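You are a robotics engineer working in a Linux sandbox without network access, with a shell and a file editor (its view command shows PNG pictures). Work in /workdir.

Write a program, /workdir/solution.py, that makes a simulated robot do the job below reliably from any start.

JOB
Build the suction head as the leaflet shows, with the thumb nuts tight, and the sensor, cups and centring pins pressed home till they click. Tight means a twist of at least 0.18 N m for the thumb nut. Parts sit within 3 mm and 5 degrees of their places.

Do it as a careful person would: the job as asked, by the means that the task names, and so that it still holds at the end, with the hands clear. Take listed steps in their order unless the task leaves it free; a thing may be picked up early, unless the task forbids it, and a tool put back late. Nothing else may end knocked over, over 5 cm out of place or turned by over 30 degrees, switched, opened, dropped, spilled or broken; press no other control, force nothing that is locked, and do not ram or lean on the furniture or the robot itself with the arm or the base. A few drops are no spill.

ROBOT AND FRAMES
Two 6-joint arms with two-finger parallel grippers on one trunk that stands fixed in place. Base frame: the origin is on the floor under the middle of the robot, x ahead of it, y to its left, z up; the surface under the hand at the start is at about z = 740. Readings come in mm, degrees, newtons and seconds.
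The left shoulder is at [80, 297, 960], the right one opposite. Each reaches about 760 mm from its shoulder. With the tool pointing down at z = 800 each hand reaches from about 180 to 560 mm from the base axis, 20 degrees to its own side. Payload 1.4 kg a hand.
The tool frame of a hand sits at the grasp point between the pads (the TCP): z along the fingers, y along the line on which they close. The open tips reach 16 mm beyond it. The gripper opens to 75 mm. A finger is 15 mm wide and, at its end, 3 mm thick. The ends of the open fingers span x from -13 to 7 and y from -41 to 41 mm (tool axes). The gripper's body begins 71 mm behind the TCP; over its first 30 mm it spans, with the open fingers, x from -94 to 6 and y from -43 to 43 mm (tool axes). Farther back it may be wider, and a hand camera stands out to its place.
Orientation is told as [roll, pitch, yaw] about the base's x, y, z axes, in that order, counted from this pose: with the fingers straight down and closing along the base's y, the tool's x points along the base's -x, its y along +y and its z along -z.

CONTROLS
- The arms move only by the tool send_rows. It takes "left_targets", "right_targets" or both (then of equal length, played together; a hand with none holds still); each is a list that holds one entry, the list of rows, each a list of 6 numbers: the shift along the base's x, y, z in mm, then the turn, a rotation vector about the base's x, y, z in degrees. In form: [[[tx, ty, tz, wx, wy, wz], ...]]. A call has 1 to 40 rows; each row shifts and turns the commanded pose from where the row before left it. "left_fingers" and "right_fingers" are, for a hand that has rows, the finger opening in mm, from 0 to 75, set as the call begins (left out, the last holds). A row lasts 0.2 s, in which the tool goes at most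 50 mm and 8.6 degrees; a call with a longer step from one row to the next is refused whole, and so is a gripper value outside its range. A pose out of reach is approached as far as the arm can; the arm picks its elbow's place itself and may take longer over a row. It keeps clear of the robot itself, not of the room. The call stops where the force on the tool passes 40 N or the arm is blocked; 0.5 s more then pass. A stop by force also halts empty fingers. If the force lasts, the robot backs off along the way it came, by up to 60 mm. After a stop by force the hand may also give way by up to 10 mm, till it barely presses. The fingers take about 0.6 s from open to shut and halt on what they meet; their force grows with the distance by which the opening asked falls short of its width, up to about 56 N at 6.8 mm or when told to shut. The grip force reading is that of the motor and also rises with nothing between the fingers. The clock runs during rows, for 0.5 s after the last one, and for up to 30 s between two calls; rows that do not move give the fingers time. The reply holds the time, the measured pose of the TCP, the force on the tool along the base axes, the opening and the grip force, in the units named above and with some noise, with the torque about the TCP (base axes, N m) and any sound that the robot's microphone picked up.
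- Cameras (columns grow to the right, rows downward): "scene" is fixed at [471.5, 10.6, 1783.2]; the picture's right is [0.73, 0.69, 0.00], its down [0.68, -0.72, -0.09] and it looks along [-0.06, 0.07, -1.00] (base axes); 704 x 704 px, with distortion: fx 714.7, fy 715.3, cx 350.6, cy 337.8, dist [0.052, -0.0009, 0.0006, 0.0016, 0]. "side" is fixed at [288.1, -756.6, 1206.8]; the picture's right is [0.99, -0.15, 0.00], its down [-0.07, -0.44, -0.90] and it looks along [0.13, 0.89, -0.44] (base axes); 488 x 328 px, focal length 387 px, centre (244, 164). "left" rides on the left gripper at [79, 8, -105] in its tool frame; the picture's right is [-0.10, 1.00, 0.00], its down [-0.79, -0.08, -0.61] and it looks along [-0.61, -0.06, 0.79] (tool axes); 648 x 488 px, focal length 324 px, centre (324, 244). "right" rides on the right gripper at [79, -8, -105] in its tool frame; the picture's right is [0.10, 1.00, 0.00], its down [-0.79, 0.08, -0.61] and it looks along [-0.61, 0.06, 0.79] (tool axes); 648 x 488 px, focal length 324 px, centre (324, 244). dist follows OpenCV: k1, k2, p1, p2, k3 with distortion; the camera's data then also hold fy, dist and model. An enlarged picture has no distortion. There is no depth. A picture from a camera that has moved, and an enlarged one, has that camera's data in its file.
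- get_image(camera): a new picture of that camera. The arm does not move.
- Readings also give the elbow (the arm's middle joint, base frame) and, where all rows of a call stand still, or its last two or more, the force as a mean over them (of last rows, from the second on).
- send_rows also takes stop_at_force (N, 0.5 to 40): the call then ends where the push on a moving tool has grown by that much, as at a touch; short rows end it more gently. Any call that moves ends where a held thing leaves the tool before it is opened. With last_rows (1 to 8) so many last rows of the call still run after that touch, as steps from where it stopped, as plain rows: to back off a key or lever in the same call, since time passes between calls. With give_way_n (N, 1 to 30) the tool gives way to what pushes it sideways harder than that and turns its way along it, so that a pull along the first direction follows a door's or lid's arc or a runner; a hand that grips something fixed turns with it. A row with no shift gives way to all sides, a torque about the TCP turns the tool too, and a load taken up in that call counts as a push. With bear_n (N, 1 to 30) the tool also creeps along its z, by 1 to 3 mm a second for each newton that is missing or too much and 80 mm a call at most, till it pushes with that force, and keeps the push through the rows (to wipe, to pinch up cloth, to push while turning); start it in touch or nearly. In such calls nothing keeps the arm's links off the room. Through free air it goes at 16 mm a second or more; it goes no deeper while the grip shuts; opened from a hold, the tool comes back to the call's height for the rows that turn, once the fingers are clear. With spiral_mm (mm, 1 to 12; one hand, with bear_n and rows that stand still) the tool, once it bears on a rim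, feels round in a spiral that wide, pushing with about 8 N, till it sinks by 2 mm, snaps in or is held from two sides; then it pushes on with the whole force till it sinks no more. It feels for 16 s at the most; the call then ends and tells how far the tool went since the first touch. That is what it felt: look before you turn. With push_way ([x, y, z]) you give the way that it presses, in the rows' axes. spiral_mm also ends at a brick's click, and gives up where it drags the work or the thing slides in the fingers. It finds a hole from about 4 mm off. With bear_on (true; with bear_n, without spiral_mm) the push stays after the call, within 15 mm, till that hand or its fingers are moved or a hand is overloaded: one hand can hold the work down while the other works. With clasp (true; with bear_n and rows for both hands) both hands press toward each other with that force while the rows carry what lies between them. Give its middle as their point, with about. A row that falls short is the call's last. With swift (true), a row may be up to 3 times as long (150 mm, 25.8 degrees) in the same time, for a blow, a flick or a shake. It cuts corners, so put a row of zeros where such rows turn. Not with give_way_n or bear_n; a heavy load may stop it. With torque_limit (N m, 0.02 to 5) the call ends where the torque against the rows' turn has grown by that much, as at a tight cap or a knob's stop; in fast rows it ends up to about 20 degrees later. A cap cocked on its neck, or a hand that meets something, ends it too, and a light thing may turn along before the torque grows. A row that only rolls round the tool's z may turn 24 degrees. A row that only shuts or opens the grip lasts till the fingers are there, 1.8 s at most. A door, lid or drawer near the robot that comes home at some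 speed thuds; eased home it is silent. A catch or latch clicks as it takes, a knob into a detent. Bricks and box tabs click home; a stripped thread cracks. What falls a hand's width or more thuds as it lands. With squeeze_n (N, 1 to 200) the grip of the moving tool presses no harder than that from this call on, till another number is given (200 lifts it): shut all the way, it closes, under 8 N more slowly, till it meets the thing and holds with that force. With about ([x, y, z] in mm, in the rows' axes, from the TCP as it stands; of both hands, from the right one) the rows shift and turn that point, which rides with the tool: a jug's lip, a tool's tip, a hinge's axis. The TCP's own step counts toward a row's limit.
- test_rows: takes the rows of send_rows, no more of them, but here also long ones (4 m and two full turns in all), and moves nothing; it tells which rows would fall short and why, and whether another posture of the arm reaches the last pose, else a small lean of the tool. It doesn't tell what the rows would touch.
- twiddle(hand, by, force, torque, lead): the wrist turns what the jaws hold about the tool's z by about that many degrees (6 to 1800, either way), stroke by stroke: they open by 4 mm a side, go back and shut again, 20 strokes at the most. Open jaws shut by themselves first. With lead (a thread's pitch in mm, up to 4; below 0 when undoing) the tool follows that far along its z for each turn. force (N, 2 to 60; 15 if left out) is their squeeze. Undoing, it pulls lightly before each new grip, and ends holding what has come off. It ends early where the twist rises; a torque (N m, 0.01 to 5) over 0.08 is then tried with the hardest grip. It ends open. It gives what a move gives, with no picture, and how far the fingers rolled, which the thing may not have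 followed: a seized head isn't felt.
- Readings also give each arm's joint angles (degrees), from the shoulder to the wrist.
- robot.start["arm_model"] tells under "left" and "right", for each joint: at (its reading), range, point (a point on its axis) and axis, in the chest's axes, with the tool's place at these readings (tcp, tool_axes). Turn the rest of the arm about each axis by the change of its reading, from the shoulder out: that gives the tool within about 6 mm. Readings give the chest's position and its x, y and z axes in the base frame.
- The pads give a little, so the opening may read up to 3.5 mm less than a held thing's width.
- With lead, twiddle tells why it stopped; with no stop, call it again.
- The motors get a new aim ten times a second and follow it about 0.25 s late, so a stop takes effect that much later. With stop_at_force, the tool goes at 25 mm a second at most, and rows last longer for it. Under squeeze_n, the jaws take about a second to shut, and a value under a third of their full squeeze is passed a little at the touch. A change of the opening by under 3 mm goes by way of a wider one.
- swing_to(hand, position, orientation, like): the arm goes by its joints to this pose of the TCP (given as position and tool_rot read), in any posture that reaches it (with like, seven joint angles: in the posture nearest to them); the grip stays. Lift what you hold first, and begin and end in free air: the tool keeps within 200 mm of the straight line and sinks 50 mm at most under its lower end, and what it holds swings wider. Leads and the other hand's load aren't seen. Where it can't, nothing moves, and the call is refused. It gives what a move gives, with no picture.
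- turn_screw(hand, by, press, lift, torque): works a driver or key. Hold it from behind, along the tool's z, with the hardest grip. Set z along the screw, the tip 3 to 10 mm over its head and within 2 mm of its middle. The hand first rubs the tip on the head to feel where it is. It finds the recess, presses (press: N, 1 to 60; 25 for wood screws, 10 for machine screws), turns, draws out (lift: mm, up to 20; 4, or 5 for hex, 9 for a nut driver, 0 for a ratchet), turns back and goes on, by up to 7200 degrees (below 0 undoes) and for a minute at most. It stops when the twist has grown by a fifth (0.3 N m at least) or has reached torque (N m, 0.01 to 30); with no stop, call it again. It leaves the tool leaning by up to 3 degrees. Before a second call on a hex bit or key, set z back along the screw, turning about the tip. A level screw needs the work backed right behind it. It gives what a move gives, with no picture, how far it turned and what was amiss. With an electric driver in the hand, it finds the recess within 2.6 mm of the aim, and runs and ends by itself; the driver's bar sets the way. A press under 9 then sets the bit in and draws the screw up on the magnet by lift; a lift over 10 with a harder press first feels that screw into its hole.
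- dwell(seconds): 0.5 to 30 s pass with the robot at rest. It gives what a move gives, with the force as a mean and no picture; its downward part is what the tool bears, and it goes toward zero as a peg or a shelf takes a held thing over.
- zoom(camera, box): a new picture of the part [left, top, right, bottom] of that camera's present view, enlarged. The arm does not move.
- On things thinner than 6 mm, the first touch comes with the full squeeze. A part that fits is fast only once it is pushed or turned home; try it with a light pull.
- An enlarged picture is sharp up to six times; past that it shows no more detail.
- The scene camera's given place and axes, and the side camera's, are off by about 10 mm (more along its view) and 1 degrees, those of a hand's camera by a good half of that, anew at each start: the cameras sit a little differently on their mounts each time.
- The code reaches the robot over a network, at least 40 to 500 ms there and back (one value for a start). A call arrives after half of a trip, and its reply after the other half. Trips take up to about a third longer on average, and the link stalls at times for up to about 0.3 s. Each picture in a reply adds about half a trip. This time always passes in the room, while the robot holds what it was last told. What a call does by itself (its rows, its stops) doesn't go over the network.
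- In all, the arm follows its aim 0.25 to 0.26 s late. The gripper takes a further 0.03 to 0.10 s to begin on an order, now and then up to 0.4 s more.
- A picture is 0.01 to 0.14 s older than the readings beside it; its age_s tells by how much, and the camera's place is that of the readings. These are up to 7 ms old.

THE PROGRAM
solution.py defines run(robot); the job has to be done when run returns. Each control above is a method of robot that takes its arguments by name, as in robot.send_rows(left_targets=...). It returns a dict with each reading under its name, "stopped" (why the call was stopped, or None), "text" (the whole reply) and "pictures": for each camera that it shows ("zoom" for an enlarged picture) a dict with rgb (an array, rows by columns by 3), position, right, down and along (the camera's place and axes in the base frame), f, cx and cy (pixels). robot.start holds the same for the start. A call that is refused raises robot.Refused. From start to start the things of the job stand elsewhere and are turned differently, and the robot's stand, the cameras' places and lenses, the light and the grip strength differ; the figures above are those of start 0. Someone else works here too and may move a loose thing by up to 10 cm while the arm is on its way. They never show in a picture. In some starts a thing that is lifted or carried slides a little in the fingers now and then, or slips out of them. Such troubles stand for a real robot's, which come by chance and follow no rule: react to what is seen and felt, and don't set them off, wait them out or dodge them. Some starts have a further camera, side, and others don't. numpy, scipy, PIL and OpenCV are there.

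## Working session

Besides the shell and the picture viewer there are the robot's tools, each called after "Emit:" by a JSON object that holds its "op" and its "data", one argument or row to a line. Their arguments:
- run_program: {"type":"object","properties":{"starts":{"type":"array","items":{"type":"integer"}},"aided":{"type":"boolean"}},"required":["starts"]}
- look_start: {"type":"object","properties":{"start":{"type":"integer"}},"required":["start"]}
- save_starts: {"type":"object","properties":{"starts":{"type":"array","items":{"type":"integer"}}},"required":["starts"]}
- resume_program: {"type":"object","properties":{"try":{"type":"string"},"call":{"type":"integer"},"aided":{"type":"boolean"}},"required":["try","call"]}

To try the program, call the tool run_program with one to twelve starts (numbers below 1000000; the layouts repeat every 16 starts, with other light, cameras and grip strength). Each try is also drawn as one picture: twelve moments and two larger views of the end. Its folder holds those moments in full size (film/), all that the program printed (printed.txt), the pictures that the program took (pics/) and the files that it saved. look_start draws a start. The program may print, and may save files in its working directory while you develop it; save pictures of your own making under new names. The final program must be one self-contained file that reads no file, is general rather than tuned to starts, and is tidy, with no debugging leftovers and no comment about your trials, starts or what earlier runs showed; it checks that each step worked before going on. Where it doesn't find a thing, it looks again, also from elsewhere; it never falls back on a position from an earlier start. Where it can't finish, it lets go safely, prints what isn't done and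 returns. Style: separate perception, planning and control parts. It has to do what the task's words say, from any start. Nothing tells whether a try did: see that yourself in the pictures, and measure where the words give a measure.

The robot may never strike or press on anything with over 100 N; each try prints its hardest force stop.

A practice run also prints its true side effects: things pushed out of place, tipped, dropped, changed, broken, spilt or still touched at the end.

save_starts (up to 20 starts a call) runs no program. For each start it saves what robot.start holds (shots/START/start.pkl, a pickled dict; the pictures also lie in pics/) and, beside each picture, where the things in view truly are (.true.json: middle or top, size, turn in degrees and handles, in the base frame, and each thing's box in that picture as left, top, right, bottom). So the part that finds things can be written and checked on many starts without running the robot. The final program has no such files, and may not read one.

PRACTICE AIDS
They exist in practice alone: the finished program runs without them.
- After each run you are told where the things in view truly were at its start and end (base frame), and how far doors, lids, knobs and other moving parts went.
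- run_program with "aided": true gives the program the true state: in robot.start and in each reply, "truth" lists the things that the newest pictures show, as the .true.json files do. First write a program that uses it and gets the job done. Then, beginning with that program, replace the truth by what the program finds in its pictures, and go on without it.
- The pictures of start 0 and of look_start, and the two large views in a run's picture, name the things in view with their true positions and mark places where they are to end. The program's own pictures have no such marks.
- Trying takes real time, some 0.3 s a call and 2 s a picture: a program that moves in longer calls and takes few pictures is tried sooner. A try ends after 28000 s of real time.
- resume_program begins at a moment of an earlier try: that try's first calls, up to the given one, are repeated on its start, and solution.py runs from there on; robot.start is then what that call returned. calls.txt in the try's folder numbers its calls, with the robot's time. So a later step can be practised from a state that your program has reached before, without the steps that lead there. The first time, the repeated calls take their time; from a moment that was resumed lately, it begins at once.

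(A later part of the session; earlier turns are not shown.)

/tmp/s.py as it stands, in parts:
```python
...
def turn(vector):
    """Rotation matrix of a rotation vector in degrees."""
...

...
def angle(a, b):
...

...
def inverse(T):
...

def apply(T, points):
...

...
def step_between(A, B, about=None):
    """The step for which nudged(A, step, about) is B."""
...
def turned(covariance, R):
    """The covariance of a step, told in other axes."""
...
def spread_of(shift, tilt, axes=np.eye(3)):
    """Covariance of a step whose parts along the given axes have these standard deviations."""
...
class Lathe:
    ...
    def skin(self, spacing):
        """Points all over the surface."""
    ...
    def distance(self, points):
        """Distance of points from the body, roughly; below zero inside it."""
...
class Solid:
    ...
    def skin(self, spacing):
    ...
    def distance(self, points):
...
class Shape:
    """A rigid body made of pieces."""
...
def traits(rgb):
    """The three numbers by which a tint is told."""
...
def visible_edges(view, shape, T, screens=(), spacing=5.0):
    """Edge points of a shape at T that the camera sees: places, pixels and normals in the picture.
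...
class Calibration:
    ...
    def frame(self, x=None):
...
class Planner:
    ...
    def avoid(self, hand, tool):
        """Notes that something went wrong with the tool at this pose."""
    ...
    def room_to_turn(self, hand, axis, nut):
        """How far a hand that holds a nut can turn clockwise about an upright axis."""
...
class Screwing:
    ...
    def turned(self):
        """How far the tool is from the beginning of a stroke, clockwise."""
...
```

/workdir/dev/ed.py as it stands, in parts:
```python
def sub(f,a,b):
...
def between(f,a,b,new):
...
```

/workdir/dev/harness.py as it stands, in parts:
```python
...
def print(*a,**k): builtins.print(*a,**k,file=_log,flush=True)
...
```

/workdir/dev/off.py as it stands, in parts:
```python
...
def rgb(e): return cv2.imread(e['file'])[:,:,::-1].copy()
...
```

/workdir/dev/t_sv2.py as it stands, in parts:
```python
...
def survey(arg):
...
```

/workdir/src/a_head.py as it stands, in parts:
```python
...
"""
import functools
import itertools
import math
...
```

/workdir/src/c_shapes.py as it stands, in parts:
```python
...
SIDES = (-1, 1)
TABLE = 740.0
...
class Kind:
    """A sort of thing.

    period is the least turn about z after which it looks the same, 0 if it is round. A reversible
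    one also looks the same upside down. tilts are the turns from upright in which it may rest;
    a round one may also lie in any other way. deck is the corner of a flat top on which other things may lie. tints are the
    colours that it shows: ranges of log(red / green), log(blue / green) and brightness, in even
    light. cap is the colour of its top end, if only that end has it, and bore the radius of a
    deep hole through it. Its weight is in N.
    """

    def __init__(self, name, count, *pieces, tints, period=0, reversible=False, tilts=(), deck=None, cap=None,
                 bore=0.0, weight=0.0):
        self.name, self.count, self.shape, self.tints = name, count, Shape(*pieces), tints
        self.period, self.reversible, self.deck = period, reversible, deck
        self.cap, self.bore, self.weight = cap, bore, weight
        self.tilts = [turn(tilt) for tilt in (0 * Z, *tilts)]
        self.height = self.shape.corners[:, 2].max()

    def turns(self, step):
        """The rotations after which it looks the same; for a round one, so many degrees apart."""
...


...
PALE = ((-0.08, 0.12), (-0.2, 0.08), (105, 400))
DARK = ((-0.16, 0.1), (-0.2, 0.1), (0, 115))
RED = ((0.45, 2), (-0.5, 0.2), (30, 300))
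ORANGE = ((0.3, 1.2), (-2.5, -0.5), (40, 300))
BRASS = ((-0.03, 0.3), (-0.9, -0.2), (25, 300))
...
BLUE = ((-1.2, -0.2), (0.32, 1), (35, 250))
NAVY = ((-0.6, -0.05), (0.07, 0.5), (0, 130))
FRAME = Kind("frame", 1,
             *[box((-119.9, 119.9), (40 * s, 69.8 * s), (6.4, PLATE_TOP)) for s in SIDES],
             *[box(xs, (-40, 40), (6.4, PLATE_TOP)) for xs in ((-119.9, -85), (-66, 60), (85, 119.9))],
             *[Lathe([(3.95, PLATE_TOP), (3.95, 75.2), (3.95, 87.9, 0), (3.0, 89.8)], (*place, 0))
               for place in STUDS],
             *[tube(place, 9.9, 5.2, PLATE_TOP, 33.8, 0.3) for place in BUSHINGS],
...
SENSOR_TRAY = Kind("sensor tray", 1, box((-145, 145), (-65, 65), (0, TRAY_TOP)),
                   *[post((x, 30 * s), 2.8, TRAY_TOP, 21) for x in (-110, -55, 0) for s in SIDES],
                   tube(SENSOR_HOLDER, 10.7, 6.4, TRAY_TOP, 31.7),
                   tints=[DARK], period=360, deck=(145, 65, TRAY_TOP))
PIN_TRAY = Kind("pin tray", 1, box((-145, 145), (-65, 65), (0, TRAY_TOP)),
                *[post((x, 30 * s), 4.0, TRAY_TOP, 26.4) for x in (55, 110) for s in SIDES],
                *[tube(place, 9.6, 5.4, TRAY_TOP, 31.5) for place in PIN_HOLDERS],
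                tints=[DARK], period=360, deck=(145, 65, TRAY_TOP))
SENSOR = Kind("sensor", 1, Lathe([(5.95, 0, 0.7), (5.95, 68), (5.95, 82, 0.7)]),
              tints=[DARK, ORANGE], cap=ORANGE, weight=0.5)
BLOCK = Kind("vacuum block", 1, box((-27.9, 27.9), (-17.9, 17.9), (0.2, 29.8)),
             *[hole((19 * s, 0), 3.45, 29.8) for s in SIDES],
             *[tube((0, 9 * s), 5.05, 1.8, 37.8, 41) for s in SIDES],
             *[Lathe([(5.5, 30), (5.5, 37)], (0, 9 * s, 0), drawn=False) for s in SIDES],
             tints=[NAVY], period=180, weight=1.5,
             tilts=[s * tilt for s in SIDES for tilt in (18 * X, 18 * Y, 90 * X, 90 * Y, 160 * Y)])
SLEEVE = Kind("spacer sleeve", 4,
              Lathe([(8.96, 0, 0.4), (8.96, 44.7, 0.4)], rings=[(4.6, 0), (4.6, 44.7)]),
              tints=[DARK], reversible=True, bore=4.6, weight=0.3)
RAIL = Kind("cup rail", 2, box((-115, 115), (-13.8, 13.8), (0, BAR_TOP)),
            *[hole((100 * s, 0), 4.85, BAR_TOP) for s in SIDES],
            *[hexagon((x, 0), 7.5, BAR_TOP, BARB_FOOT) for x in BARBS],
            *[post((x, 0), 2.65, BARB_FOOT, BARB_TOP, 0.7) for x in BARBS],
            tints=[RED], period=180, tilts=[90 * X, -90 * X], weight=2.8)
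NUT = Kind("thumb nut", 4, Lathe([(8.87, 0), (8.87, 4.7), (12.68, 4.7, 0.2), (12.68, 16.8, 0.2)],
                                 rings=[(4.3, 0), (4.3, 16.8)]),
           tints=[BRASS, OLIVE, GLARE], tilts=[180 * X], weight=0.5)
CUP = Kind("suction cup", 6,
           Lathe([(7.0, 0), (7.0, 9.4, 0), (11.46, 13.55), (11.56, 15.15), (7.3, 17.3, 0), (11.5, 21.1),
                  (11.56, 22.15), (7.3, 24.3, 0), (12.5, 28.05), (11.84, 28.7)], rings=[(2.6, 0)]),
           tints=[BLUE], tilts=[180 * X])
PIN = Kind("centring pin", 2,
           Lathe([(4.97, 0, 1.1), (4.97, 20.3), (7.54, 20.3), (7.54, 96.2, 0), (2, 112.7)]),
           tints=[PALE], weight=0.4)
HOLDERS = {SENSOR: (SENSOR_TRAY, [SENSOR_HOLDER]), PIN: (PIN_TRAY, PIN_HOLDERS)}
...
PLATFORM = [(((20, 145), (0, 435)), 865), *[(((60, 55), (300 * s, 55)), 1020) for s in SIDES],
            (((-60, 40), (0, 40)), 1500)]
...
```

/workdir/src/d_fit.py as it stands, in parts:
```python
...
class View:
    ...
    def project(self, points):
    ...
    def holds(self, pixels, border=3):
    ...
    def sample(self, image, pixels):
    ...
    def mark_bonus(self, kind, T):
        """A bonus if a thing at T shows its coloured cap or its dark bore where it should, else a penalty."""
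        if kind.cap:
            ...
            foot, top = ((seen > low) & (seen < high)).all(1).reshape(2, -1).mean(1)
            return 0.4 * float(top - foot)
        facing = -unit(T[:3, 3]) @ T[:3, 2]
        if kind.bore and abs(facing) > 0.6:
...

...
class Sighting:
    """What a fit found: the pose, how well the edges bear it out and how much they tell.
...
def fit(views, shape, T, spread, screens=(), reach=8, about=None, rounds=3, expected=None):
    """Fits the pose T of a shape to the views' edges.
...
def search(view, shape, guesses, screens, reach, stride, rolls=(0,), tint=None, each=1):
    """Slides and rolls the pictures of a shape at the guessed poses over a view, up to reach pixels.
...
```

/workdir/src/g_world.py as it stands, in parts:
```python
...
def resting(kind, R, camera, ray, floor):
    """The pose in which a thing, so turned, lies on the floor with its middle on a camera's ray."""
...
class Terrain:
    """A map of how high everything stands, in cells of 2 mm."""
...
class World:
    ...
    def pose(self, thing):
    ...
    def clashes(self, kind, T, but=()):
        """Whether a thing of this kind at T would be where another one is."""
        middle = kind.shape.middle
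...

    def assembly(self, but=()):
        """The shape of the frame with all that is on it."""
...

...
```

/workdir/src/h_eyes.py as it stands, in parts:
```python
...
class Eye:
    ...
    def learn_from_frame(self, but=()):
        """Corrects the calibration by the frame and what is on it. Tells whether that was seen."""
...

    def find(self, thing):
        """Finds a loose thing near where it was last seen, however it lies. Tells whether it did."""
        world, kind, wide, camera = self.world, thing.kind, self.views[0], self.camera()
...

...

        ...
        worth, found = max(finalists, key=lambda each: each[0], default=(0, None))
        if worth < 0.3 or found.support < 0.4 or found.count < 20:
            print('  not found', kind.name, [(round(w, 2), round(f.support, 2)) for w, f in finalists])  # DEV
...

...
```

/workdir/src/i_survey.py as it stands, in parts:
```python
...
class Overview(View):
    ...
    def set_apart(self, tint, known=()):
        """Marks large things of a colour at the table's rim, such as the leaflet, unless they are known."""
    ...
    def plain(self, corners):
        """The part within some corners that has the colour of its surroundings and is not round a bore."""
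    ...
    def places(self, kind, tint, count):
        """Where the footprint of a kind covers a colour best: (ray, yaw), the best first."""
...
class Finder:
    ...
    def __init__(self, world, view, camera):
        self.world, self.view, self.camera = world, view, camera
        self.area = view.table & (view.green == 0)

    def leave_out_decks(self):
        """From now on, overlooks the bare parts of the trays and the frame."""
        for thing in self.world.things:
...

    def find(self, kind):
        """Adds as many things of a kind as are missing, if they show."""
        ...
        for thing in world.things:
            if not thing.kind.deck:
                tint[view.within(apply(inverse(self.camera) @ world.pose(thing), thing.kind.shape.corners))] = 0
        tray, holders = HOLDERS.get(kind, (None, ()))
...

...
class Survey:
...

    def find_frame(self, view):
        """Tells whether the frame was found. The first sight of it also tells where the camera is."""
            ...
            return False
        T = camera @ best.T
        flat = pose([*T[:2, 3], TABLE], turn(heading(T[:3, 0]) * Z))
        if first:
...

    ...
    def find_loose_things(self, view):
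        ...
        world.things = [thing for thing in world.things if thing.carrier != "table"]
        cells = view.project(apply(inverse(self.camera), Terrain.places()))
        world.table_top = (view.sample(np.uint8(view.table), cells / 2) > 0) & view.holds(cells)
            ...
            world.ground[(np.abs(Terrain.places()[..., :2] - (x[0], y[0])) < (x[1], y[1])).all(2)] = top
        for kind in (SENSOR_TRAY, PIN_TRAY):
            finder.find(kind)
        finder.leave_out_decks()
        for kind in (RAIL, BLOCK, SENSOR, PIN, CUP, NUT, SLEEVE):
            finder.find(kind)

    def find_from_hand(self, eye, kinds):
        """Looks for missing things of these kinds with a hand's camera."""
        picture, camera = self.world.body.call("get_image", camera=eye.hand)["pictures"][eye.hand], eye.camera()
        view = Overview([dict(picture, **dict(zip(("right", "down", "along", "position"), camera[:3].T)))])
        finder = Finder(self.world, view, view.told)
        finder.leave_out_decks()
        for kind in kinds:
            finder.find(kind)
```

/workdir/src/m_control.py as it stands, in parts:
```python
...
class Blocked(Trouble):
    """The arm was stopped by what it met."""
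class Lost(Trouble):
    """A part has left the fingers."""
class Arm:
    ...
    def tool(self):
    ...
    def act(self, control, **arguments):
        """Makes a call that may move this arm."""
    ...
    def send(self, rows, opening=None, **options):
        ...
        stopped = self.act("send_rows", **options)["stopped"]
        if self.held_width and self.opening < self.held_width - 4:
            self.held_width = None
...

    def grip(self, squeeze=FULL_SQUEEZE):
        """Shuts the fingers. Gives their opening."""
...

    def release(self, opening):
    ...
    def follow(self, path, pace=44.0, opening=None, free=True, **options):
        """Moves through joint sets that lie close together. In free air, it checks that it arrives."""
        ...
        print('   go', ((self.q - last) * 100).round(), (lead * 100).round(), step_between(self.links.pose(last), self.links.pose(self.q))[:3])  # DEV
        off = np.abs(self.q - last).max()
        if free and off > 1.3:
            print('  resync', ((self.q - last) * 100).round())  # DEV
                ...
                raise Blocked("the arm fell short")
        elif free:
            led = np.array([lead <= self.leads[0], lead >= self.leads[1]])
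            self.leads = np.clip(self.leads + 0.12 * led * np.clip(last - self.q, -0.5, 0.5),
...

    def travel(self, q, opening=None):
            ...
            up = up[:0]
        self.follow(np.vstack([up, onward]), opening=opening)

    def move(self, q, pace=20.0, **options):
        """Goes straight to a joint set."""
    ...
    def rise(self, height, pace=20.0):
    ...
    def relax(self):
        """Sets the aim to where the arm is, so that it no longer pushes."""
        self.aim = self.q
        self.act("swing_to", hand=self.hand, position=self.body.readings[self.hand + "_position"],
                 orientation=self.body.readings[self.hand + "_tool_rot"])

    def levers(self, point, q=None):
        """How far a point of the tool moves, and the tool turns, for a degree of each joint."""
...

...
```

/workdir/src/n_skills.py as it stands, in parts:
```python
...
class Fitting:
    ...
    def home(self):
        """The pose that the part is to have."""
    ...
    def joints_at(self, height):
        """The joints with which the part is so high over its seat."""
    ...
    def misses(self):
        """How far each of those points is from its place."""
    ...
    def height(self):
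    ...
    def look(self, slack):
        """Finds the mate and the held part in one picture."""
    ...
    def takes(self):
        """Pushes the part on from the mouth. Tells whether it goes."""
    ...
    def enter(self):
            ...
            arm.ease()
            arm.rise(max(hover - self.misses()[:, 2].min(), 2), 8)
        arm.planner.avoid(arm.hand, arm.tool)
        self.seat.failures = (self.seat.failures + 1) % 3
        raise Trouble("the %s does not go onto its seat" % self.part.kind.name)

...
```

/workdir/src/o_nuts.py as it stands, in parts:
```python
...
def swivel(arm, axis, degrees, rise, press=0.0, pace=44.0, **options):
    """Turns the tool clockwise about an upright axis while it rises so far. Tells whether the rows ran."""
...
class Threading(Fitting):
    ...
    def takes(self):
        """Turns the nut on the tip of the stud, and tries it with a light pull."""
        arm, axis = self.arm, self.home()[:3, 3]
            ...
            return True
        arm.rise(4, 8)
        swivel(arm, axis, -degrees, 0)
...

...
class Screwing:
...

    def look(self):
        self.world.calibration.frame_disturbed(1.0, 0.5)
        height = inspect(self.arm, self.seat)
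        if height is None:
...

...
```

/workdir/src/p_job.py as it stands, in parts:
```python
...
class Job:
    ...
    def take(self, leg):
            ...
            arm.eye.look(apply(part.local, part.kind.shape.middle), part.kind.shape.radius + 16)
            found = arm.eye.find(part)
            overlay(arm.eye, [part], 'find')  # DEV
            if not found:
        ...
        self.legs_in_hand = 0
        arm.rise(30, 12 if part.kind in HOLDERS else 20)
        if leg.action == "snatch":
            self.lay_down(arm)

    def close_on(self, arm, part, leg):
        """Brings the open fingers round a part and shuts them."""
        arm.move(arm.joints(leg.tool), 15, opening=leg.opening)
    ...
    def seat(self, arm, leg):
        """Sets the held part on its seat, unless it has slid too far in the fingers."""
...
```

```bash
cd /workdir/dev && python3 - <<'EOF'
from ed import *
sub('i_survey.py',"self.area = view.table & (view.green == 0)","self.area = view.free & (view.green == 0)")
between('i_survey.py','''        """From now on, overlooks the bare parts of the trays and the frame."""''','''    def find(self, kind):''','''        """From now on, overlooks the bare parts of the trays and the frame, and large things at the rim."""
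        box_corners = np.array(list(itertools.product(SIDES, SIDES, (0, 1))))
        decks = [apply(inverse(self.camera) @ self.world.pose(thing), box_corners * thing.kind.deck)
                 for thing in self.world.things if thing.kind.deck]
        self.view.set_apart(PALE, decks)
        self.area &= self.view.free
        for corners in decks:
            self.area &= ~self.view.plain(corners)

''')
sub('i_survey.py',"            if not thing.kind.deck:\n                tint[","            if kind.deck or not thing.kind.deck:\n                tint[")
between('i_survey.py','''    def find_frame(self, view):''','''        T = camera @ best.T
''','''    def _fit_frame(self, view, camera, tints, count):
        """The best sighting of the frame where it was, or where these colours show."""
        world, first, back = self.world, self.camera is None, inverse(camera)
        doubt = spread_of([8, 8, 25], [1.5, 1.5, 2]) if first else spread_of([5, 5, 0.3], [0.1, 0.1, 2])
        starts = [] if first else [back @ world.calibration.frame()]
        tint = view.tint(tints) * (view.free & (view.green == 0))
        for (ray, yaw), flip in itertools.product(view.places(FRAME, tint, count), (0, 180)):
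            guess = back @ resting(FRAME, turn((yaw + flip) * Z), camera, ray, None)
            starts += itertools.islice(search(view, FRAME.shape, [guess], (), 50, 4, (-3, 0, 3)), 1)
        rough = sorted((fit([view], FRAME.shape, T, turned(doubt, back), reach=14) for T in starts),
                       key=lambda sighting: -sighting.support)
        return max((fit([view], world.assembly(), each.T, turned(doubt, back), reach=5) for each in rough[:3]),
                   key=lambda sighting: sighting.support, default=Sighting(np.eye(4), Z, None))

    def find_frame(self, view):
        """Tells whether the frame was found. The first sight of it also tells where the camera is."""
        world, first = self.world, self.camera is None
        camera = view.told if first else self.camera
        tints = [PALE] + [RED, BLUE, NAVY] * any(thing.carrier == "frame" for thing in world.things[1:])
        best = self._fit_frame(view, camera, tints, 2)
        if best.support < 0.62:
            best = max(best, self._fit_frame(view, camera, tints + [SLATE], 6), key=lambda each: each.support)
        print('  scene frame', round(best.support, 2))  # DEV
        if best.support < 0.5:
            return False
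''')
between('i_survey.py','''        cells = view.project(apply(inverse(self.camera), Terrain.places()))''','''    def find_from_hand(''','''        for kind in (SENSOR_TRAY, PIN_TRAY):
            finder.find(kind)
        finder.leave_out_decks()
        for kind in (RAIL, BLOCK, SENSOR, PIN, CUP, NUT, SLEEVE):
            finder.find(kind)
        cells = view.project(apply(inverse(self.camera), Terrain.places()))
        world.table_top = (view.sample(np.uint8(view.free), cells / 2) > 0) & view.holds(cells)
        foreign = view.sample(view.foreign, cells / 2)
        world.ground = TABLE + np.minimum(4 * cv2.distanceTransform(foreign, cv2.DIST_L2, 3), 270)
        for (x, y), top in PLATFORM:
            world.ground[(np.abs(Terrain.places()[..., :2] - (x[0], y[0])) < (x[1], y[1])).all(2)] = top

''')
sub('c_shapes.py',"DARK = ((-0.16, 0.1), (-0.2, 0.1), (0, 115))\n","PAPER = ((-0.08, 0.12), (-0.2, -0.03), (160, 400))\nDARK = ((-0.16, 0.1), (-0.2, 0.1), (0, 115))\nSLATE = ((-0.07, 0.08), (-0.09, 0.07), (0, 190))\n")
s=open('/workdir/src/c_shapes.py').read(); assert s.count("tints=[DARK], period=360")==2; open('/workdir/src/c_shapes.py','w').write(s.replace("tints=[DARK], period=360","tints=[DARK, SLATE], period=360"))
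sub('d_fit.py',"return 0.4 * float(top - foot)","return 0.4 * float(top - foot + max(top, foot) - 1)")
sub('h_eyes.py',"if worth < 0.3 or found.support < 0.4 or found.count < 20:","if worth < 0.32 or found.support < 0.4 or found.count * (worth - 0.32) < 6:")
between('g_world.py','''        """Whether a thing of this kind at T would be where another one is."""''','''    def assembly(''','''        """Whether a thing of this kind at T would be where another one is, or under a part on the frame."""
        middle = kind.shape.middle
        core = apply(T, np.vstack([middle, middle + 0.5 * (kind.shape.skin(kind.shape.radius / 5) - middle)]))
        overhead = core[0] + np.outer(np.arange(10, 80, 5), Z)
        tray, _ = HOLDERS.get(kind, (None, ()))
        for other in (thing for thing in self.things if thing not in but and thing.kind is not tray):
            shape, back = other.kind.shape, inverse(self.pose(other))
            local = apply(back, core)
            if np.linalg.norm(local[0] - shape.middle) < kind.shape.radius + shape.radius:
                inside = shape.distance(local) < 0.5
                if other.kind.deck and not kind.deck:
                    inside &= local[:, 2] > other.kind.deck[2] + 2
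                if inside.mean() > 0.06 or other.carrier == "frame" and shape.distance(apply(back, overhead)).min() < 0:
                    return True
        return False

''')
EOF
grep -n 'class Sighting' -A14 ../src/d_fit.py; cat ../b.sh; cd /workdir; ./b.sh harness; cd dev; (python3 t_sv2.py 021_start{96,98,100,102,103,104} 020_start{80,81,82,83,84} > /tmp/a.txt &  python3 t_sv2.py 021_start{106,107,108,109,110,111} 020_start{85,86,87,88,89} > /tmp/b.txt; wait); cat /tmp/a.txt /tmp/b.txt
```

```text
116:class Sighting:
117-    """What a fit found: the pose, how well the edges bear it out and how much they tell.
118-
119-    information is the inverse covariance of a step about the point `about`. support is the share
120-    of the count of edge points that were found. evidence also grows with the length of those
121-    edges, and so tells between poses that show more or fewer of them.
122-    """
123-
124-    def __init__(self, T, about, information, support=0.0, count=0, evidence=0.0):
125-        self.T, self.about, self.information = T, about, information
126-        self.support, self.count, self.evidence = support, count, evidence
127-
128-
129-def fit(views, shape, T, spread, screens=(), reach=8, about=None, rounds=3, expected=None):
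130-    """Fits the pose T of a shape to the views' edges.
#!/bin/bash
# b.sh [dev files...] : builds solution.py
cd /workdir; for f in src/*.py; do cat $f; echo; done | cat -s > /tmp/s.py
python3 - "$@" <<'P'
import sys,re
s=''.join(open(f).read().rstrip('\n')+'\n\n\n' for f in sorted(__import__('glob').glob('/workdir/src/*.py'))).rstrip('\n')+'\n'
for f in sys.argv[1:]: s+=open('/workdir/dev/'+f+'.py').read()
compile(s,'solution.py','exec'); open('/workdir/solution.py','w').write(s)
P
021_start96 17s n 23 err [1.9 2.2] low [(1.08, 'n tray'), (1.12, 'r tray')] odd []
021_start98 11s n 23 err [3.2 4.5] low [(1.1, 'r tray'), (1.17, 'p rail')] odd []
021_start100 15s n 23 err [2.5 2.7] low [(1.04, 'r tray'), (1.18, 'n tray')] odd [(' cup', 179), ('eeve', 91), ('eeve', 91)]
021_start102 15s n 23 err [1.9 2. ] low [(1.1, 'r tray'), (1.11, 'p rail')] odd []
021_start103 21s n 23 err [3.7 5. ] low [(0.82, 'sensor'), (0.95, 'r tray')] odd [('lock', 167), (' cup', 179), ('eeve', 98)]
021_start104 13s n 23 err [1.4 1.7] low [(1.1, 'n tray'), (1.19, 'r tray')] odd [(' cup', 179)]
020_start80 11s n 23 err [2.2 2.3] low [(0.91, 'r tray'), (1.11, 'n tray')] odd []
020_start81 16s n 23 err [3.2 3.5] low [(1.09, 'n tray'), (1.13, 'r tray')] odd []
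020_start82 13s n 23 err [3.2 3.2] low [(1.08, 'p rail'), (1.1, 'r tray')] odd []
020_start83 12s n 23 err [1.2 1.2] low [(1.13, 'r tray'), (1.19, ' block')] odd []
020_start84 12s n 23 err [2.9 3.7] low [(1.11, 'r tray'), (1.17, 'n tray')] odd [(' cup', 179), ('eeve', 91), ('eeve', 90)]
021_start106 18s n 23 err [0.9 1.2] low [(0.85, 'n tray'), (1.07, 'r tray')] odd []
021_start107 19s n 23 err [2.5 3.2] low [(0.96, 'mb nut'), (0.99, 'mb nut')] odd [('eeve', 85)]
021_start108 14s n 23 err [2.6 2.8] low [(1.02, 'r tray'), (1.09, 'sleeve')] odd [('eeve', 90)]
021_start109 14s n 23 err [3.5 3.6] low [(1.09, 'r tray'), (1.11, 'n tray')] odd []
021_start110 12s n 23 err [1.7 1.8] low [(1.08, 'n tray'), (1.08, 'p rail')] odd [(' cup', 91), (' nut', 61), (' nut', 83)]
021_start111 9s n 23 err [3.7 3.8] low [(1.02, 'n tray'), (1.06, ' block')] odd [(' cup', 89)]
020_start85 13s n 23 err [1.7 1.7] low [(1.05, 'n tray'), (1.11, 'r tray')] odd [('eeve', 90)]
020_start86 12s n 23 err [1.4 1.8] low [(1.02, 'n tray'), (1.09, ' block')] odd []
020_start87 22s n 23 err [3.1 4.1] low [(0.78, 'sensor'), (1.02, 'n tray')] odd [(' cup', 179), (' nut', 31), ('eeve', 68)]
020_start88 15s n 23 err [1.5 1.6] low [(1.13, 'r tray'), (1.15, 'n tray')] odd [(' cup', 179)]
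020_start89 12s n 23 err [1.9 1.9] low [(1.06, ' block'), (1.08, 'r tray')] odd []
```

```bash
cd /workdir/dev && python3 - <<'EOF'
from t_sv2 import *
C=[]
for a in ('021_start103','020_start87','021_start96'):
    W,S,v,n,s=survey(a); th=[t for t in W.things if t.kind is SENSOR][0]; T=inverse(S.camera)@th.local
    ends=np.outer(np.r_[3:12:2, SENSOR.height - np.r_[3:12:2]], Z); P=v.project(apply(T,ends))
    print(a,th.local[:3,3],angle(th.local[:3,2],Z),traits(v.sample(v.tone,P)).round(2).tolist()[5:])
    u,w=P[7].astype(int); im=cv2.resize(np.pad(v.rgb[:,:,::-1],((60,60),(60,60),(0,0)))[w:w+120,u:u+120],None,fx=4,fy=4,interpolation=cv2.INTER_CUBIC)
    for p in P: cv2.circle(im,tuple(((p-(u,w)+60)*4).astype(int).tolist()),2,(0,255,255))
    C.append(im)
cv2.imwrite('/tmp/m.png',np.hstack(C))
EOF
```

```text
021_start103 [ 606.3 -359.2  753.4] 0.2328403575732387 [[0.4000000059604645, -0.38999998569488525, 178.08999633789062], [0.4000000059604645, -0.3799999952316284, 178.4199981689453], [0.38999998569488525, -0.3799999952316284, 178.92999267578125], [0.38999998569488525, -0.3799999952316284, 179.5399932861328], [0.3799999952316284, -0.3700000047683716, 180.30999755859375]]
020_start87 [ 610.3 -334.4  753.9] 0.19642847921060871 [[0.2199999988079071, -0.28999999165534973, 193.07000732421875], [0.2199999988079071, -0.28999999165534973, 193.1999969482422], [0.2199999988079071, -0.28999999165534973, 193.3300018310547], [0.20999999344348907, -0.2800000011920929, 193.39999389648438], [0.20999999344348907, -0.2800000011920929, 193.44000244140625]]
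021_start96 [ 489.3 -203.3  748.9] 0.16765353184968318 [[0.3700000047683716, -0.5600000023841858, 164.00999450683594], [0.3700000047683716, -0.5699999928474426, 162.8800048828125], [0.3799999952316284, -0.5899999737739563, 161.8300018310547], [0.3799999952316284, -0.6000000238418579, 160.89999389648438], [0.3799999952316284, -0.6100000143051147, 160.22999572753906]]
```

View /tmp/m.png

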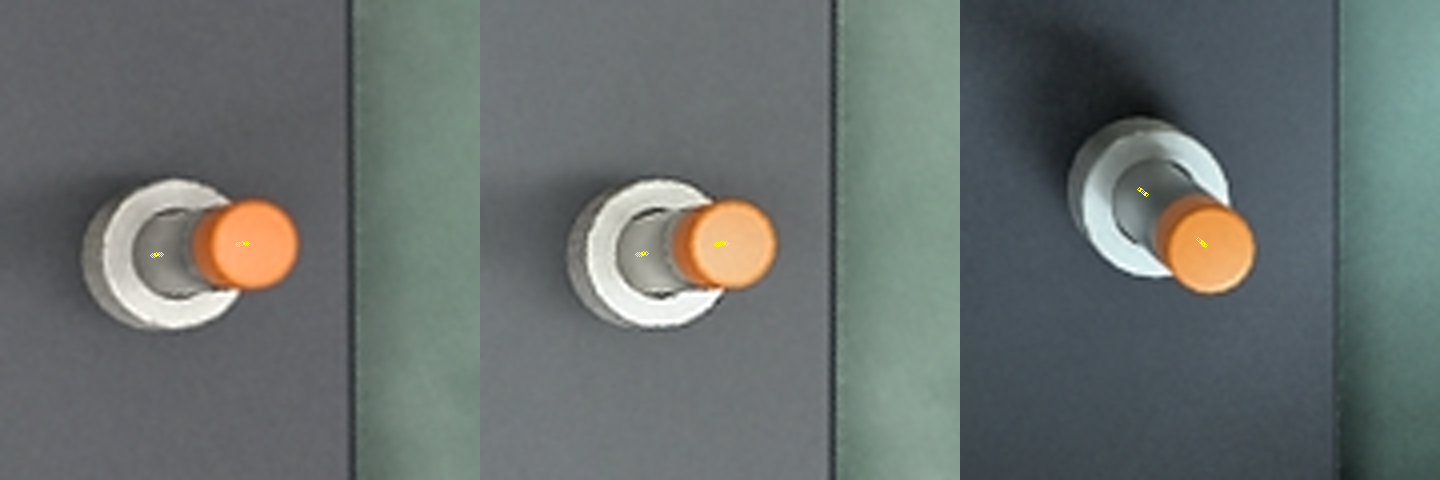

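```bash
cd /workdir/dev && python3 - <<'EOF'
from ed import *
between('d_fit.py','''        """A bonus if a thing at T shows its coloured cap''','''        facing = -unit''','''        """A bonus if a thing at T shows its orange cap or its dark bore where it should, else a penalty."""
        if kind.capped:
            ends = np.outer(np.r_[3:12:2, kind.height - np.r_[3:12:2]], Z)
            seen, usual = (traits(rgb) @ (1, -1, 0)
                           for rgb in (self.sample(self.tone, self.project(apply(T, ends))), self.tone[::16, ::16]))
            foot, top = (seen > np.median(usual) + 0.28).reshape(2, -1).mean(1)
            return 0.4 * float(top - foot + max(top, foot) - 1)
''')
between('c_shapes.py','''    period is the least turn''','''        self.tilts = [''','''    period is the least turn about z after which it looks the same, 0 if it is round. A reversible
    one also looks the same upside down. tilts are the turns from upright in which it may rest; a
    round one may also lie in any other way. deck is the corner of a flat top on which other things
    may lie. tints are the colours that it shows: ranges of log(red / green), log(blue / green) and
    brightness, in even light. A capped one is orange at its top end, and bore is the radius of a
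    deep hole through it. Its weight is in N.
    """

    def __init__(self, name, count, *pieces, tints, period=0, reversible=False, tilts=(), deck=None,
                 capped=False, bore=0.0, weight=0.0):
        self.name, self.count, self.shape, self.tints = name, count, Shape(*pieces), tints
        self.period, self.reversible, self.deck = period, reversible, deck
        self.capped, self.bore, self.weight = capped, bore, weight
''')
sub('c_shapes.py',"cap=ORANGE","capped=True")
sub('c_shapes.py',"ORANGE = ((0.3, 1.2), (-2.5, -0.5), (40, 300))","ORANGE = ((0.18, 1.2), (-2.5, -0.22), (40, 400))")

# --- control
between('m_control.py','''        off = np.abs(self.q - last).max()
''','''        elif free:
''','''        if free and np.abs(self.q - last).max() > 1.3:
            print('  resync', ((self.q - last) * 100).round())  # DEV
            off = step_between(*self.links.pose(np.array([self.q, last])))
            self.relax()
            if np.linalg.norm(off[:3]) > 13 or np.linalg.norm(off[3:]) > 3.5:
                self.planner.avoid(self.hand, self.calibration.tool(self.hand, last))
                raise Blocked("the arm fell short")
''')
sub('m_control.py','''        self.follow(np.vstack([up, onward]), opening=opening)
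''','''        self.follow(np.vstack([up, onward]), opening=opening)
        self.relax()
''')
sub('m_control.py','''"""Sets the aim to where the arm is, so that it no longer pushes."""''','''"""Sets the aim to where the arm is. That ends any push, and any error that rows have piled up."""''')
sub('n_skills.py','''            arm.rise(max(hover - self.misses()[:, 2].min(), 2), 8)
''','''            arm.rise(max(hover - self.misses()[:, 2].min(), 2), 8)
            arm.relax()
''')
sub('o_nuts.py','''    def look(self):
''','''    def look(self):
        self.arm.relax()
''')
between('o_nuts.py','''        """Turns the nut on the tip of the stud''','''        arm.rise(4, 8)''','''        """Slides the nut down to the thread, turns it there, and tries it with a light pull."""
        if not super().takes():
            return False
        arm, axis, thread = self.arm, self.home()[:3, 3], self.seat.depth - 7.5
        if self.height() > thread + 2.5:
            arm.move(self.joints_at(thread), 5, free=False)
        degrees = arm.planner.room_to_turn(arm.hand, axis, self.part)
        swivel(arm, axis, degrees, 0, 3.0, 30, free=False)
        print('  turned', degrees, (self.misses() - self.seat.depth * Z).round(2).tolist(), arm.sounds)  # DEV
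        if self.height() < thread + 2.5 and self.holds():
            return True
''')
sub('p_job.py','''        arm.rise(30, 12 if part.kind in HOLDERS else 20)
''','''        try:
            arm.rise(30, 12 if part.kind in HOLDERS else 20)
        except Blocked:
            arm.release(leg.opening)
            raise
''')
EOF
grep -n 'relax' ../src/*.py; sed -n 1,239p ../src/l_route.py
```

```text
../src/m_control.py:76:            self.relax()
../src/m_control.py:79:            self.relax()
../src/m_control.py:130:            self.relax()
../src/m_control.py:147:        self.relax()
../src/m_control.py:164:    def relax(self):
../src/n_skills.py:111:            arm.relax()
../src/o_nuts.py:58:        self.arm.relax()
../src/p_job.py:332:                arm.relax()
../src/p_job.py:371:            arm.relax()
# ======================================================================================
# Planning: the route of each part from where it lies to its seat
# ======================================================================================

class Leg:
    """One move on a part's route: a hand goes to a pose and there does an action.

    The actions are "take", "snatch", "seat", "set down" and "hand over"; the last goes on with the
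    leg `then`. cost counts the rest of the route too.
    """

    def __init__(self, cost, action=None, hand=None, tool=None, opening=None, width=None, slant=0, then=None):
        self.cost, self.action, self.hand, self.tool = cost, action, hand, tool
        self.opening, self.width, self.slant, self.then = opening, width, slant, then


def cheapest(legs):
    return min([Leg(np.inf), *legs], key=lambda leg: leg.cost)


class Route:
    """The ways for one part to one seat, directly or with a change of grip."""

    DETOUR, ROLLING, SNATCH = 2.5, 0.6, 5.0

    def __init__(self, planner, part, seat):
        self.planner, self.world, self.part, self.seat = planner, planner.world, part, seat
        self.grips, self.terrain = GRIPS[part.kind], Terrain(planner.world, [part])
        self.seating = {hand: planner.at_seat(hand, seat, self.grips, self.terrain).costs + self.grips.costs
                        for hand in HANDS}
        self.least_detour = self.DETOUR + min(costs.min() for costs in self.seating.values())
        self._rests = None

    def first_leg(self, hand_at=None):
        """How to take the part. hand_at is (hand, tool) if a hand is already near it."""
        best, detours = Leg(np.inf), []
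        for slant in sorted({side * slant for slant in self.grips.slants for side in SIDES}, key=abs):
            for hand in HANDS if best.cost > self.least_detour - self.DETOUR + 0.06 * abs(slant) else ():
                option = self.planner.at_part(hand, self.part, self.terrain, slant, hand_at)
                for k in np.flatnonzero(np.isfinite(option.costs)):
                    take = "take", hand, option.tools[k], option.openings[k], self.grips.widths[k], slant
                    best = cheapest([best, Leg(option.costs[k] + self.seating[hand][k], *take)])
                    detours.append((Leg(option.costs[k] + self.grips.costs[k], *take), k))
        onward = {}
        for leg, k in sorted(detours, key=lambda each: each[0].cost):
            if leg.cost + self.least_detour + 0.5 >= best.cost or len(onward) > (12 if best.hand else 60):
                break
            if (leg.hand, k) not in onward:
                onward[leg.hand, k] = self._detour(leg.hand, self.grips.tools[k], leg.width).cost
            leg.cost += onward[leg.hand, k]
            best = cheapest([best, leg])
        return best if best.cost < self.least_detour + self.SNATCH else cheapest([best, self._snatch(hand_at)])

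    def _snatch(self, hand_at):
        """Gets hold of the part in any way, to lay it down where there is more room."""
        T, shape = self.world.pose(self.part), self.part.kind.shape
        yaws, leans, slants = np.mgrid[-180:180:10, -20:61:10, -24:25:12].reshape(3, -1)
        R = turns_about(2, yaws) @ turns_about(1, -leans) @ turns_about(0, slants) @ TOOL_DOWN
        across = R[..., 1] @ T[:3, :3]
        widths = 2 * np.ceil(np.abs((shape.corners - shape.middle) @ across.T).max(0))
        pads = np.array([(x, 0, -depth) for x in (-5, -1, 3) for depth in (10, 13, 16)], float)
        doubts = (3 * np.abs(across[:, 2]) * np.hypot(*across.T[:2]) + 0.02 * np.abs(slants)
                  + np.where(widths > WIDE_OPEN - 2 * Planner.WIDE_GAP, np.inf, 0))[:, None] - 0.15 * (10 + pads[:, 2])
        tools, legs = poses(apply(T, shape.middle), R)[:, None] @ poses(pads, np.eye(3)), []
        for hand in HANDS:
            costs, openings = self.planner.weigh(hand, tools, widths, self.terrain)
            costs += doubts + Planner.change(hand, tools, hand_at) + self.least_detour + self.SNATCH
            best = np.unravel_index(costs.argmin(), costs.shape)
            legs.append(Leg(costs[best], "snatch", hand, tools[best], openings[best], widths[best[0]]))
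        return cheapest(legs)

    def next_leg(self, hand, width):
        """How to go on with the part as the hand now holds it."""
        grip = inverse(self.part.local)
        if not self.part.kind.period:
            grip = pose(R=turn((90 - heading(grip[:3, 1])) * Z)) @ grip
        option = self.planner.at_seat(hand, self.seat, Grips(self.part.kind, [(grip, width, 0)]), self.terrain, 5)
        direct = Leg(option.costs[0], "seat", hand, option.tools[0], option.openings[0], width)
        return direct if direct.cost < self.least_detour + 1 else cheapest([direct, self._detour(hand, grip, width)])

    def _detour(self, hand, grip, width):
        rest = self._set_down(hand, grip, width)
        return rest if rest.cost < self.least_detour + 1.5 else cheapest([rest, self._hand_over(hand, grip, width)])

    def _find_rests(self):
        """Poses in which the part can stand or lie on the bare table, and the cost of going on from each."""
        kind, finish, rests = self.part.kind, dict(self.seating), []
        spots = list(free_spots(self.world, self.terrain, kind))

        def holding(spot):
            return {hand: self.planner.at_spot(hand, spot, self.grips, self.terrain).costs for hand in HANDS}

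        for spot in spots if kind not in HOLDERS else ():
            costs = holding(spot)
            rests.append((spot, min((costs[hand] + self.seating[hand]).min() for hand in HANDS)))
            for hand in HANDS:
                finish[hand] = np.minimum(finish[hand], costs[hand] + self.grips.costs + self.DETOUR + rests[-1][1])
        lying = pose(kind.shape.corners[:, 0].max() * Z, turn(90 * Y)) @ pose(-kind.shape.middle)
        for spot, yaw in itertools.product(spots[:3], () if kind.period else range(0, 360, 45)):
            spot = spot @ pose(R=turn(yaw * Z)) @ lying
            costs = holding(spot)
            rests.append((spot, self.ROLLING + min((costs[hand] + finish[hand]).min() for hand in HANDS)))
        return sorted(rests, key=lambda rest: rest[1])

    def _set_down(self, hand, grip, width):
        """Puts the part on the table in a pose from which it is easier to go on."""
        kind, legs = self.part.kind, []
        if self._rests is None:
            self._rests = self._find_rests()
        for spot, onward in self._rests:
            if self.DETOUR + onward < cheapest(legs).cost:
                option = self.planner.at_spot(hand, spot, Grips(kind, [(grip, width, 0)]), self.terrain)
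                legs.append(Leg(self.DETOUR + option.costs[0] + onward, "set down", hand, option.tools[0],
                                option.openings[0], width))
        return cheapest(legs)

    def _hand_over(self, hand, grip, width):
        """Holds the part out to the other hand, which then takes it to its seat directly."""
        taker, legs, checks = other_hand(hand), [], 0
        giver_shape = Shape(HAND_BODY, fingers_at(width))
        meetings, strains = meeting_poses(self.planner, hand)
        takes = inverse(grip) @ self.part.kind.turns(30) @ self.grips.tools[:, None]
        costs = self.DETOUR + 0.5 + self.seating[taker][:, None] + 0.8 * (1 + takes[..., 2, 2])
        costs[takes[..., 2, 2] > 0.2] = np.inf
        for k, spin in zip(*np.unravel_index(np.argsort(costs, axis=None), costs.shape)):
            if costs[k, spin] + 0.5 >= cheapest(legs).cost or checks > 150:
                break
            checks, take, opening = checks + 1, takes[k, spin], self.grips.widths[k] + 2 * Planner.WIDE_GAP
            shut = apply(take, hand_points(self.grips.widths[k])[0])
            if giver_shape.distance(shut).min() < 3:
                continue
            fingers, body = (np.vstack([apply(take, points - back * Z) for back in (0, 20)])
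                             for points in hand_points(opening))
            if giver_shape.distance(fingers).min() < 3 or giver_shape.distance(body).min() < 20:
                continue
            both = strains + np.maximum(*[self.planner.strain(taker, meetings @ take @ pose(-back * Z))
                                          for back in (0, 60)])
            then = Leg(0, "take", taker, take, opening, self.grips.widths[k])
            legs.append(Leg(costs[k, spin] + both.min(), "hand over", hand, meetings[both.argmin()],
                            width + 2 * Planner.WIDE_GAP, width, then=then))
        return cheapest(legs)


def meeting_poses(planner, hand):
    """Poses in which a hand can hold a part out to the other one, and their strains."""
    inward = planner.calibration.links[hand].mirror
    yaws, leans, rolls = np.mgrid[0:91:15, 15:106:15, -180:180:20].reshape(3, -1)
    R = turns_about(2, inward * yaws) @ turns_about(1, -leans) @ turns_about(2, rolls) @ TOOL_DOWN
    tools = np.vstack([poses(np.array([x, 0, 990.0]), R) for x in (380, 480)])
    strains = np.maximum(planner.strain(hand, tools), planner.strain(hand, tools @ pose(-50 * Z)))
    return tools[np.isfinite(strains)], strains[np.isfinite(strains)]


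def free_spots(world, terrain, kind, count=6):
    """Poses in which a part can stand on the bare table, far from other things and from each other."""
    bare = np.uint8(world.table_top & (terrain.heights < TABLE + 1))
    room = (cv2.distanceTransform(bare, cv2.DIST_L2, 3) * Terrain.CELL).ravel()
    x, y, yaw = np.mgrid[230:620:20, -440:441:20, 0:180:30 if kind.period else 180].reshape(3, -1)
    spots = poses(np.c_[x, y, TABLE + 0 * x], turns_about(2, yaw))
    outline = kind.shape.skin(12.0)
    around = room[Terrain.cells(outline @ spots[:, :3, :3].transpose(0, 2, 1) + spots[:, None, :3, 3])].min(1)
    merit = np.where(around > 14, around.clip(0, 45) - 0.06 * np.abs(y) - 0.06 * np.abs(x - 380), -np.inf)
    for _ in range(count * (1 + bool(kind.period))):
        best = merit.argmax()
        if np.isfinite(merit[best]):
            yield spots[best]
        merit[(np.hypot(x - x[best], y - y[best]) < 110) & (np.abs(wrap(yaw - yaw[best], 180)) < 45)] = -np.inf


def lay_down_leg(planner, hand, width):
    """How a hand can put its load on the bare table, lying as low as it can, without a plan for it."""
    world, part = planner.world, planner.world.load(hand)
    terrain, middle = Terrain(world), apply(part.local, part.kind.shape.middle)
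    points = np.vstack([apply(part.local, part.kind.shape.corners), hand_points(width)[0] + 2 * Z])
    yaws, leans = np.mgrid[-180:180:15, -45:61:15].reshape(2, -1)
    R = turns_about(2, yaws) @ turns_about(1, -leans) @ TOOL_DOWN
    heights, legs = (R[:, 2] @ (middle - points).T).max(1), []
    for spot in free_spots(world, terrain, part.kind):
        tools = poses(spot[:3, 3] + np.outer(heights + 1, Z) - R @ middle, R)
        costs, openings = (each[0] for each in planner.weigh(hand, tools[None], np.array([width]), terrain))
        if part.kind.period:
            costs += np.abs(wrap(np.degrees(np.arctan2(*(R @ part.local[:3, 0]).T[1::-1])) - heading(spot[:, 0]), 180)) / 15
        best = np.argmin(costs + 0.2 * heights)
        legs.append(Leg(costs[best] + 0.2 * heights[best], "set down", hand, tools[best], openings[best], width))
    return cheapest(legs)


def regrip_leg(planner, part, hand_at=None, hands=HANDS):
    """How to take hold of a part that is on its seat."""
    grips, terrain, legs = GRIPS[part.kind], Terrain(planner.world, [part]), []
    for hand in hands:
        option = planner.at_part(hand, part, terrain, hand_at=hand_at)
        k = np.argmin(option.costs + grips.costs)
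        legs.append(Leg(option.costs[k] + grips.costs[k], "take", hand, option.tools[k], option.openings[k],
                        grips.widths[k]))
    return cheapest(legs)


def easiest_route(planner, part, seats):
    """The route of a part to the first of these seats or, if that is a hard one, to the easiest."""
    found = []
    for seat in seats:
        route = Route(planner, part, seat)
        leg = route.first_leg()
        excess = leg.cost - min(route.least_detour, 99) + Route.DETOUR
        found.append((excess + 0.5 * bool(found), route, leg))
        if excess < Route.DETOUR + 0.5 * len(found):
            break
    return min(found, key=lambda each: each[0])[1:]


def next_route(planner, seats):
    """The route to begin with, and its first leg; None if no part is there or can be reached.

    Parts are shared out among the seats, and the hardest pair goes first, since each part that
    is mounted is in the way of later ones. A part that is hemmed in by its like waits for them.
    """
    world = planner.world
    parts = [thing for thing in world.things
             if thing.carrier == "table" and any(thing.kind is seat.kind for seat in seats)]
    terrain, costs = Terrain(world, parts), np.full((len(seats), len(parts)), 999.0)
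    taking = [np.array([planner.at_part(hand, part, terrain).costs for hand in HANDS]) for part in parts]
    for i, seat in enumerate(seats):
        grips = GRIPS[seat.kind]
        seating = np.array([planner.at_seat(hand, seat, grips, terrain).costs for hand in HANDS]) + grips.costs
        for j, part in enumerate(parts):
            if part.kind is seat.kind:
                costs[i, j] = min(99, (taking[j] + np.minimum(seating, Route.DETOUR + 1 + seating.min())).min())
    turns = []
    for i, j in zip(*linear_sum_assignment(costs)):
        if costs[i, j] < 999:
            now = min(planner.at_part(hand, parts[j], Terrain(world, [parts[j]])).costs.min() for hand in HANDS)
            hindrance = min(now, 99) - min(taking[j].min(), 99)
            turns.append((hindrance if hindrance > 0.4 else 0, -costs[i, j], i, j))
    for _, _, i, j in sorted(turns):
        route, leg = easiest_route(planner, parts[j], [seat for seat in seats[i:] + seats[:i] if seat.kind is parts[j].kind])
        if leg.hand:
            return route, leg
    return None, None
```

```bash
cd /workdir/dev && grep -l REFUSED ../runs/0[12]*/log.txt; grep -h REFUSED ../runs/0[12]*/log.txt | sort | uniq -c | cut -c1-200; cat ../src/a_head.py; python3 - <<'EOF'
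from ed import *
sub('h_eyes.py','''    def find(self, thing):
''','''    def is_hidden(self, thing):
        """Whether most of a thing is behind others."""
        camera = self.camera()
        T = inverse(camera) @ self.world.pose(thing)
        seen, whole = (len(visible_edges(self.views[0], thing.kind.shape, T, screens)[0])
                       for screens in (self.world.screens(camera, [thing]), ()))
        return seen < 0.3 * whole

    def find(self, thing):
''')
sub('p_job.py',"found = arm.eye.find(part)\n","found = arm.eye.is_hidden(part) and arm.eye.learn_from_frame() or arm.eye.find(part)\n")
between('m_control.py','''        self.aim = self.q
        self.act("swing_to"''','''    def levers(''','''        q, readings = self.q, self.body.readings
        with contextlib.suppress(self.body.robot.Refused):
            self.act("swing_to", hand=self.hand, position=readings[self.hand + "_position"],
                     orientation=readings[self.hand + "_tool_rot"])
            self.aim = q

''')
between('m_control.py','''        if self.held_width and self.opening < self.held_width - 4:''','''    def grip(''','''        lost = self.held_width and self.opening < self.held_width - 4
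        if lost or stopped:
            self.aim = self.q
            self.relax()
        if lost:
            self.held_width = None
            raise Lost("the part has left the fingers")
        if stopped:
            raise Blocked(stopped)

''')
sub('a_head.py',"import functools\n","import contextlib\nimport functools\n")
EOF
cd ..; ./b.sh harness; python3 dev/names.py; cd dev; python3 t_sv2.py 021_start103 020_start87 021_start110:899 021_start110:774 021_start100:479; cat t_find.py | head -30
```

```text
"""Builds the suction head of the leaflet with two arms.

The parts of this file, in order: geometry, the shapes of the things, perception, the model of
the arms, planning, control, and the job itself. Lengths are in mm and angles in degrees.
Poses are 4 x 4 matrices.
"""
import functools
import itertools
import math

import cv2
import numpy as np
from scipy.optimize import linear_sum_assignment
from scipy.spatial import ConvexHull
from scipy.spatial.transform import Rotation

unused ['run', 'resume'] []
021_start103 14s n 23 err [3.7 5. ] low [(0.95, 'r tray'), (1.01, 'sleeve')] odd [('lock', 167), (' cup', 179), ('eeve', 98)]
020_start87 10s n 23 err [3.1 4.1] low [(1.02, 'n tray'), (1.04, 'r tray')] odd [(' cup', 179), (' nut', 31), ('eeve', 68)]
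021_start110:899 12s n 23 err [0] low [(1.07, 'on cup'), (1.09, 'n tray')] odd [(' cup', 91), (' nut', 171)]
021_start110:774 10s n 23 err [0] low [(1.08, 'n tray'), (1.1, 'on cup')] odd [(' cup', 91), (' nut', 171)]
021_start100:479 14s n 23 err [0] low [(1.06, 'mb nut'), (1.1, 'r tray')] odd [(' cup', 179), (' nut', 80)]
from off import *
import time,os
np.set_printoptions(suppress=True,linewidth=200,precision=1)
G=src(); G['print']=lambda *a,**k:None; globals().update({k:v for k,v in G.items() if k[0]!='_' and k not in('load','print')})
KINDS={k.name:k for k in (FRAME,SENSOR_TRAY,PIN_TRAY,SENSOR,BLOCK,SLEEVE,RAIL,NUT,CUP,PIN)}
def cases(run):
    L,P=load(run); return [(run,[P[i-1],e] if e['name']=='zoom' else [e],e['note']) for i,e in enumerate(P) if e.get('note',{}).get('tag')=='find']
class B:
    def __init__(s,n): s.n=n
    def opening(s,h): return s.n['hands'][HANDS.index(h)][1]
def setup(es,n):
    W=World(B(n)); W.calibration.frame_at_first=F=n['things'][0][1]
    W.carrier_pose=lambda c: n['hands'][HANDS.index(c)][0] if c in HANDS else F if c=='frame' else np.eye(4)
    W.things+=[Thing(KINDS[k],inverse(W.carrier_pose(c))@T,np.eye(6),c) for k,T,c in n['things'][1:]]
    eye=Eye(W,n['hand']); eye.camera=lambda x=None:n['camera']; eye.views=[View(dict(e['pic'],rgb=rgb(e))) for e in es]; eye._learn_from_lying=lambda *a:None
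    return W,eye
if __name__=='__main__':
  rng=np.random.default_rng(0); crops=[]; stat={}
  for run,es,n in [c for r in sys.argv[2:] for c in cases(r)[:(8 if r=='020_start86' else 99)]]:
    W,eye=setup(es,n); th=W.things[n['which']]; T0=th.local; k=th.kind; mid=apply(T0,k.shape.middle); R=turn(heading(T0[:3,0])*Z)
    th.local=pose(mid+rng.normal(size=3)*(4,4,0)-R@k.shape.middle,R); t=time.process_time(); ok=eye.find(th); t=time.process_time()-t
    d=np.linalg.norm(apply(th.local,k.shape.middle)-mid); a=angle(alike(k,th.local,T0)[:3,2],T0[:3,2])
    if ok: stat.setdefault(k.name,[]).append((*eye.last[:2],t,eye.last[0]-max(sorted(eye.last[2])[:-1],default=0)))
    if not ok or d>2.5 or a>6:
        print(run[-2:],es[-1]['n'],k.name,ok,round(d,1),round(a),'tilt',round(angle(th.local[:3,2],Z)),ok and np.round(eye.last[:2],2).tolist(),ok and np.array(eye.last[2]).tolist())
        v=eye.views[-1]; im=v.rgb[:,:,::-1].copy()
        for u in visible_edges(v,k.shape,inverse(n['camera'])@th.local,(),7)[1].round().astype(int): im[u[1]:u[1]+2,u[0]:u[0]+2]=(0,255,255)
        im=cv2.resize(im,(390,294)); cv2.putText(im,'%s %d %s'%(run[-2:],es[-1]['n'],ok),(3,14),0,.5,(255,255,255)); crops.append(im)
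  for k,v in stat.items(): v=np.array(v); print(k,len(v),'merit',np.percentile(v[:,0],[0,50]).round(2).tolist(),'support',np.percentile(v[:,1],[0,50]).round(2).tolist(),'margin %.2f'%v[:,3].min(),'cpu %.1f'%v[:,2].mean())
  if crops: montage(crops,sys.argv[1],4)
```

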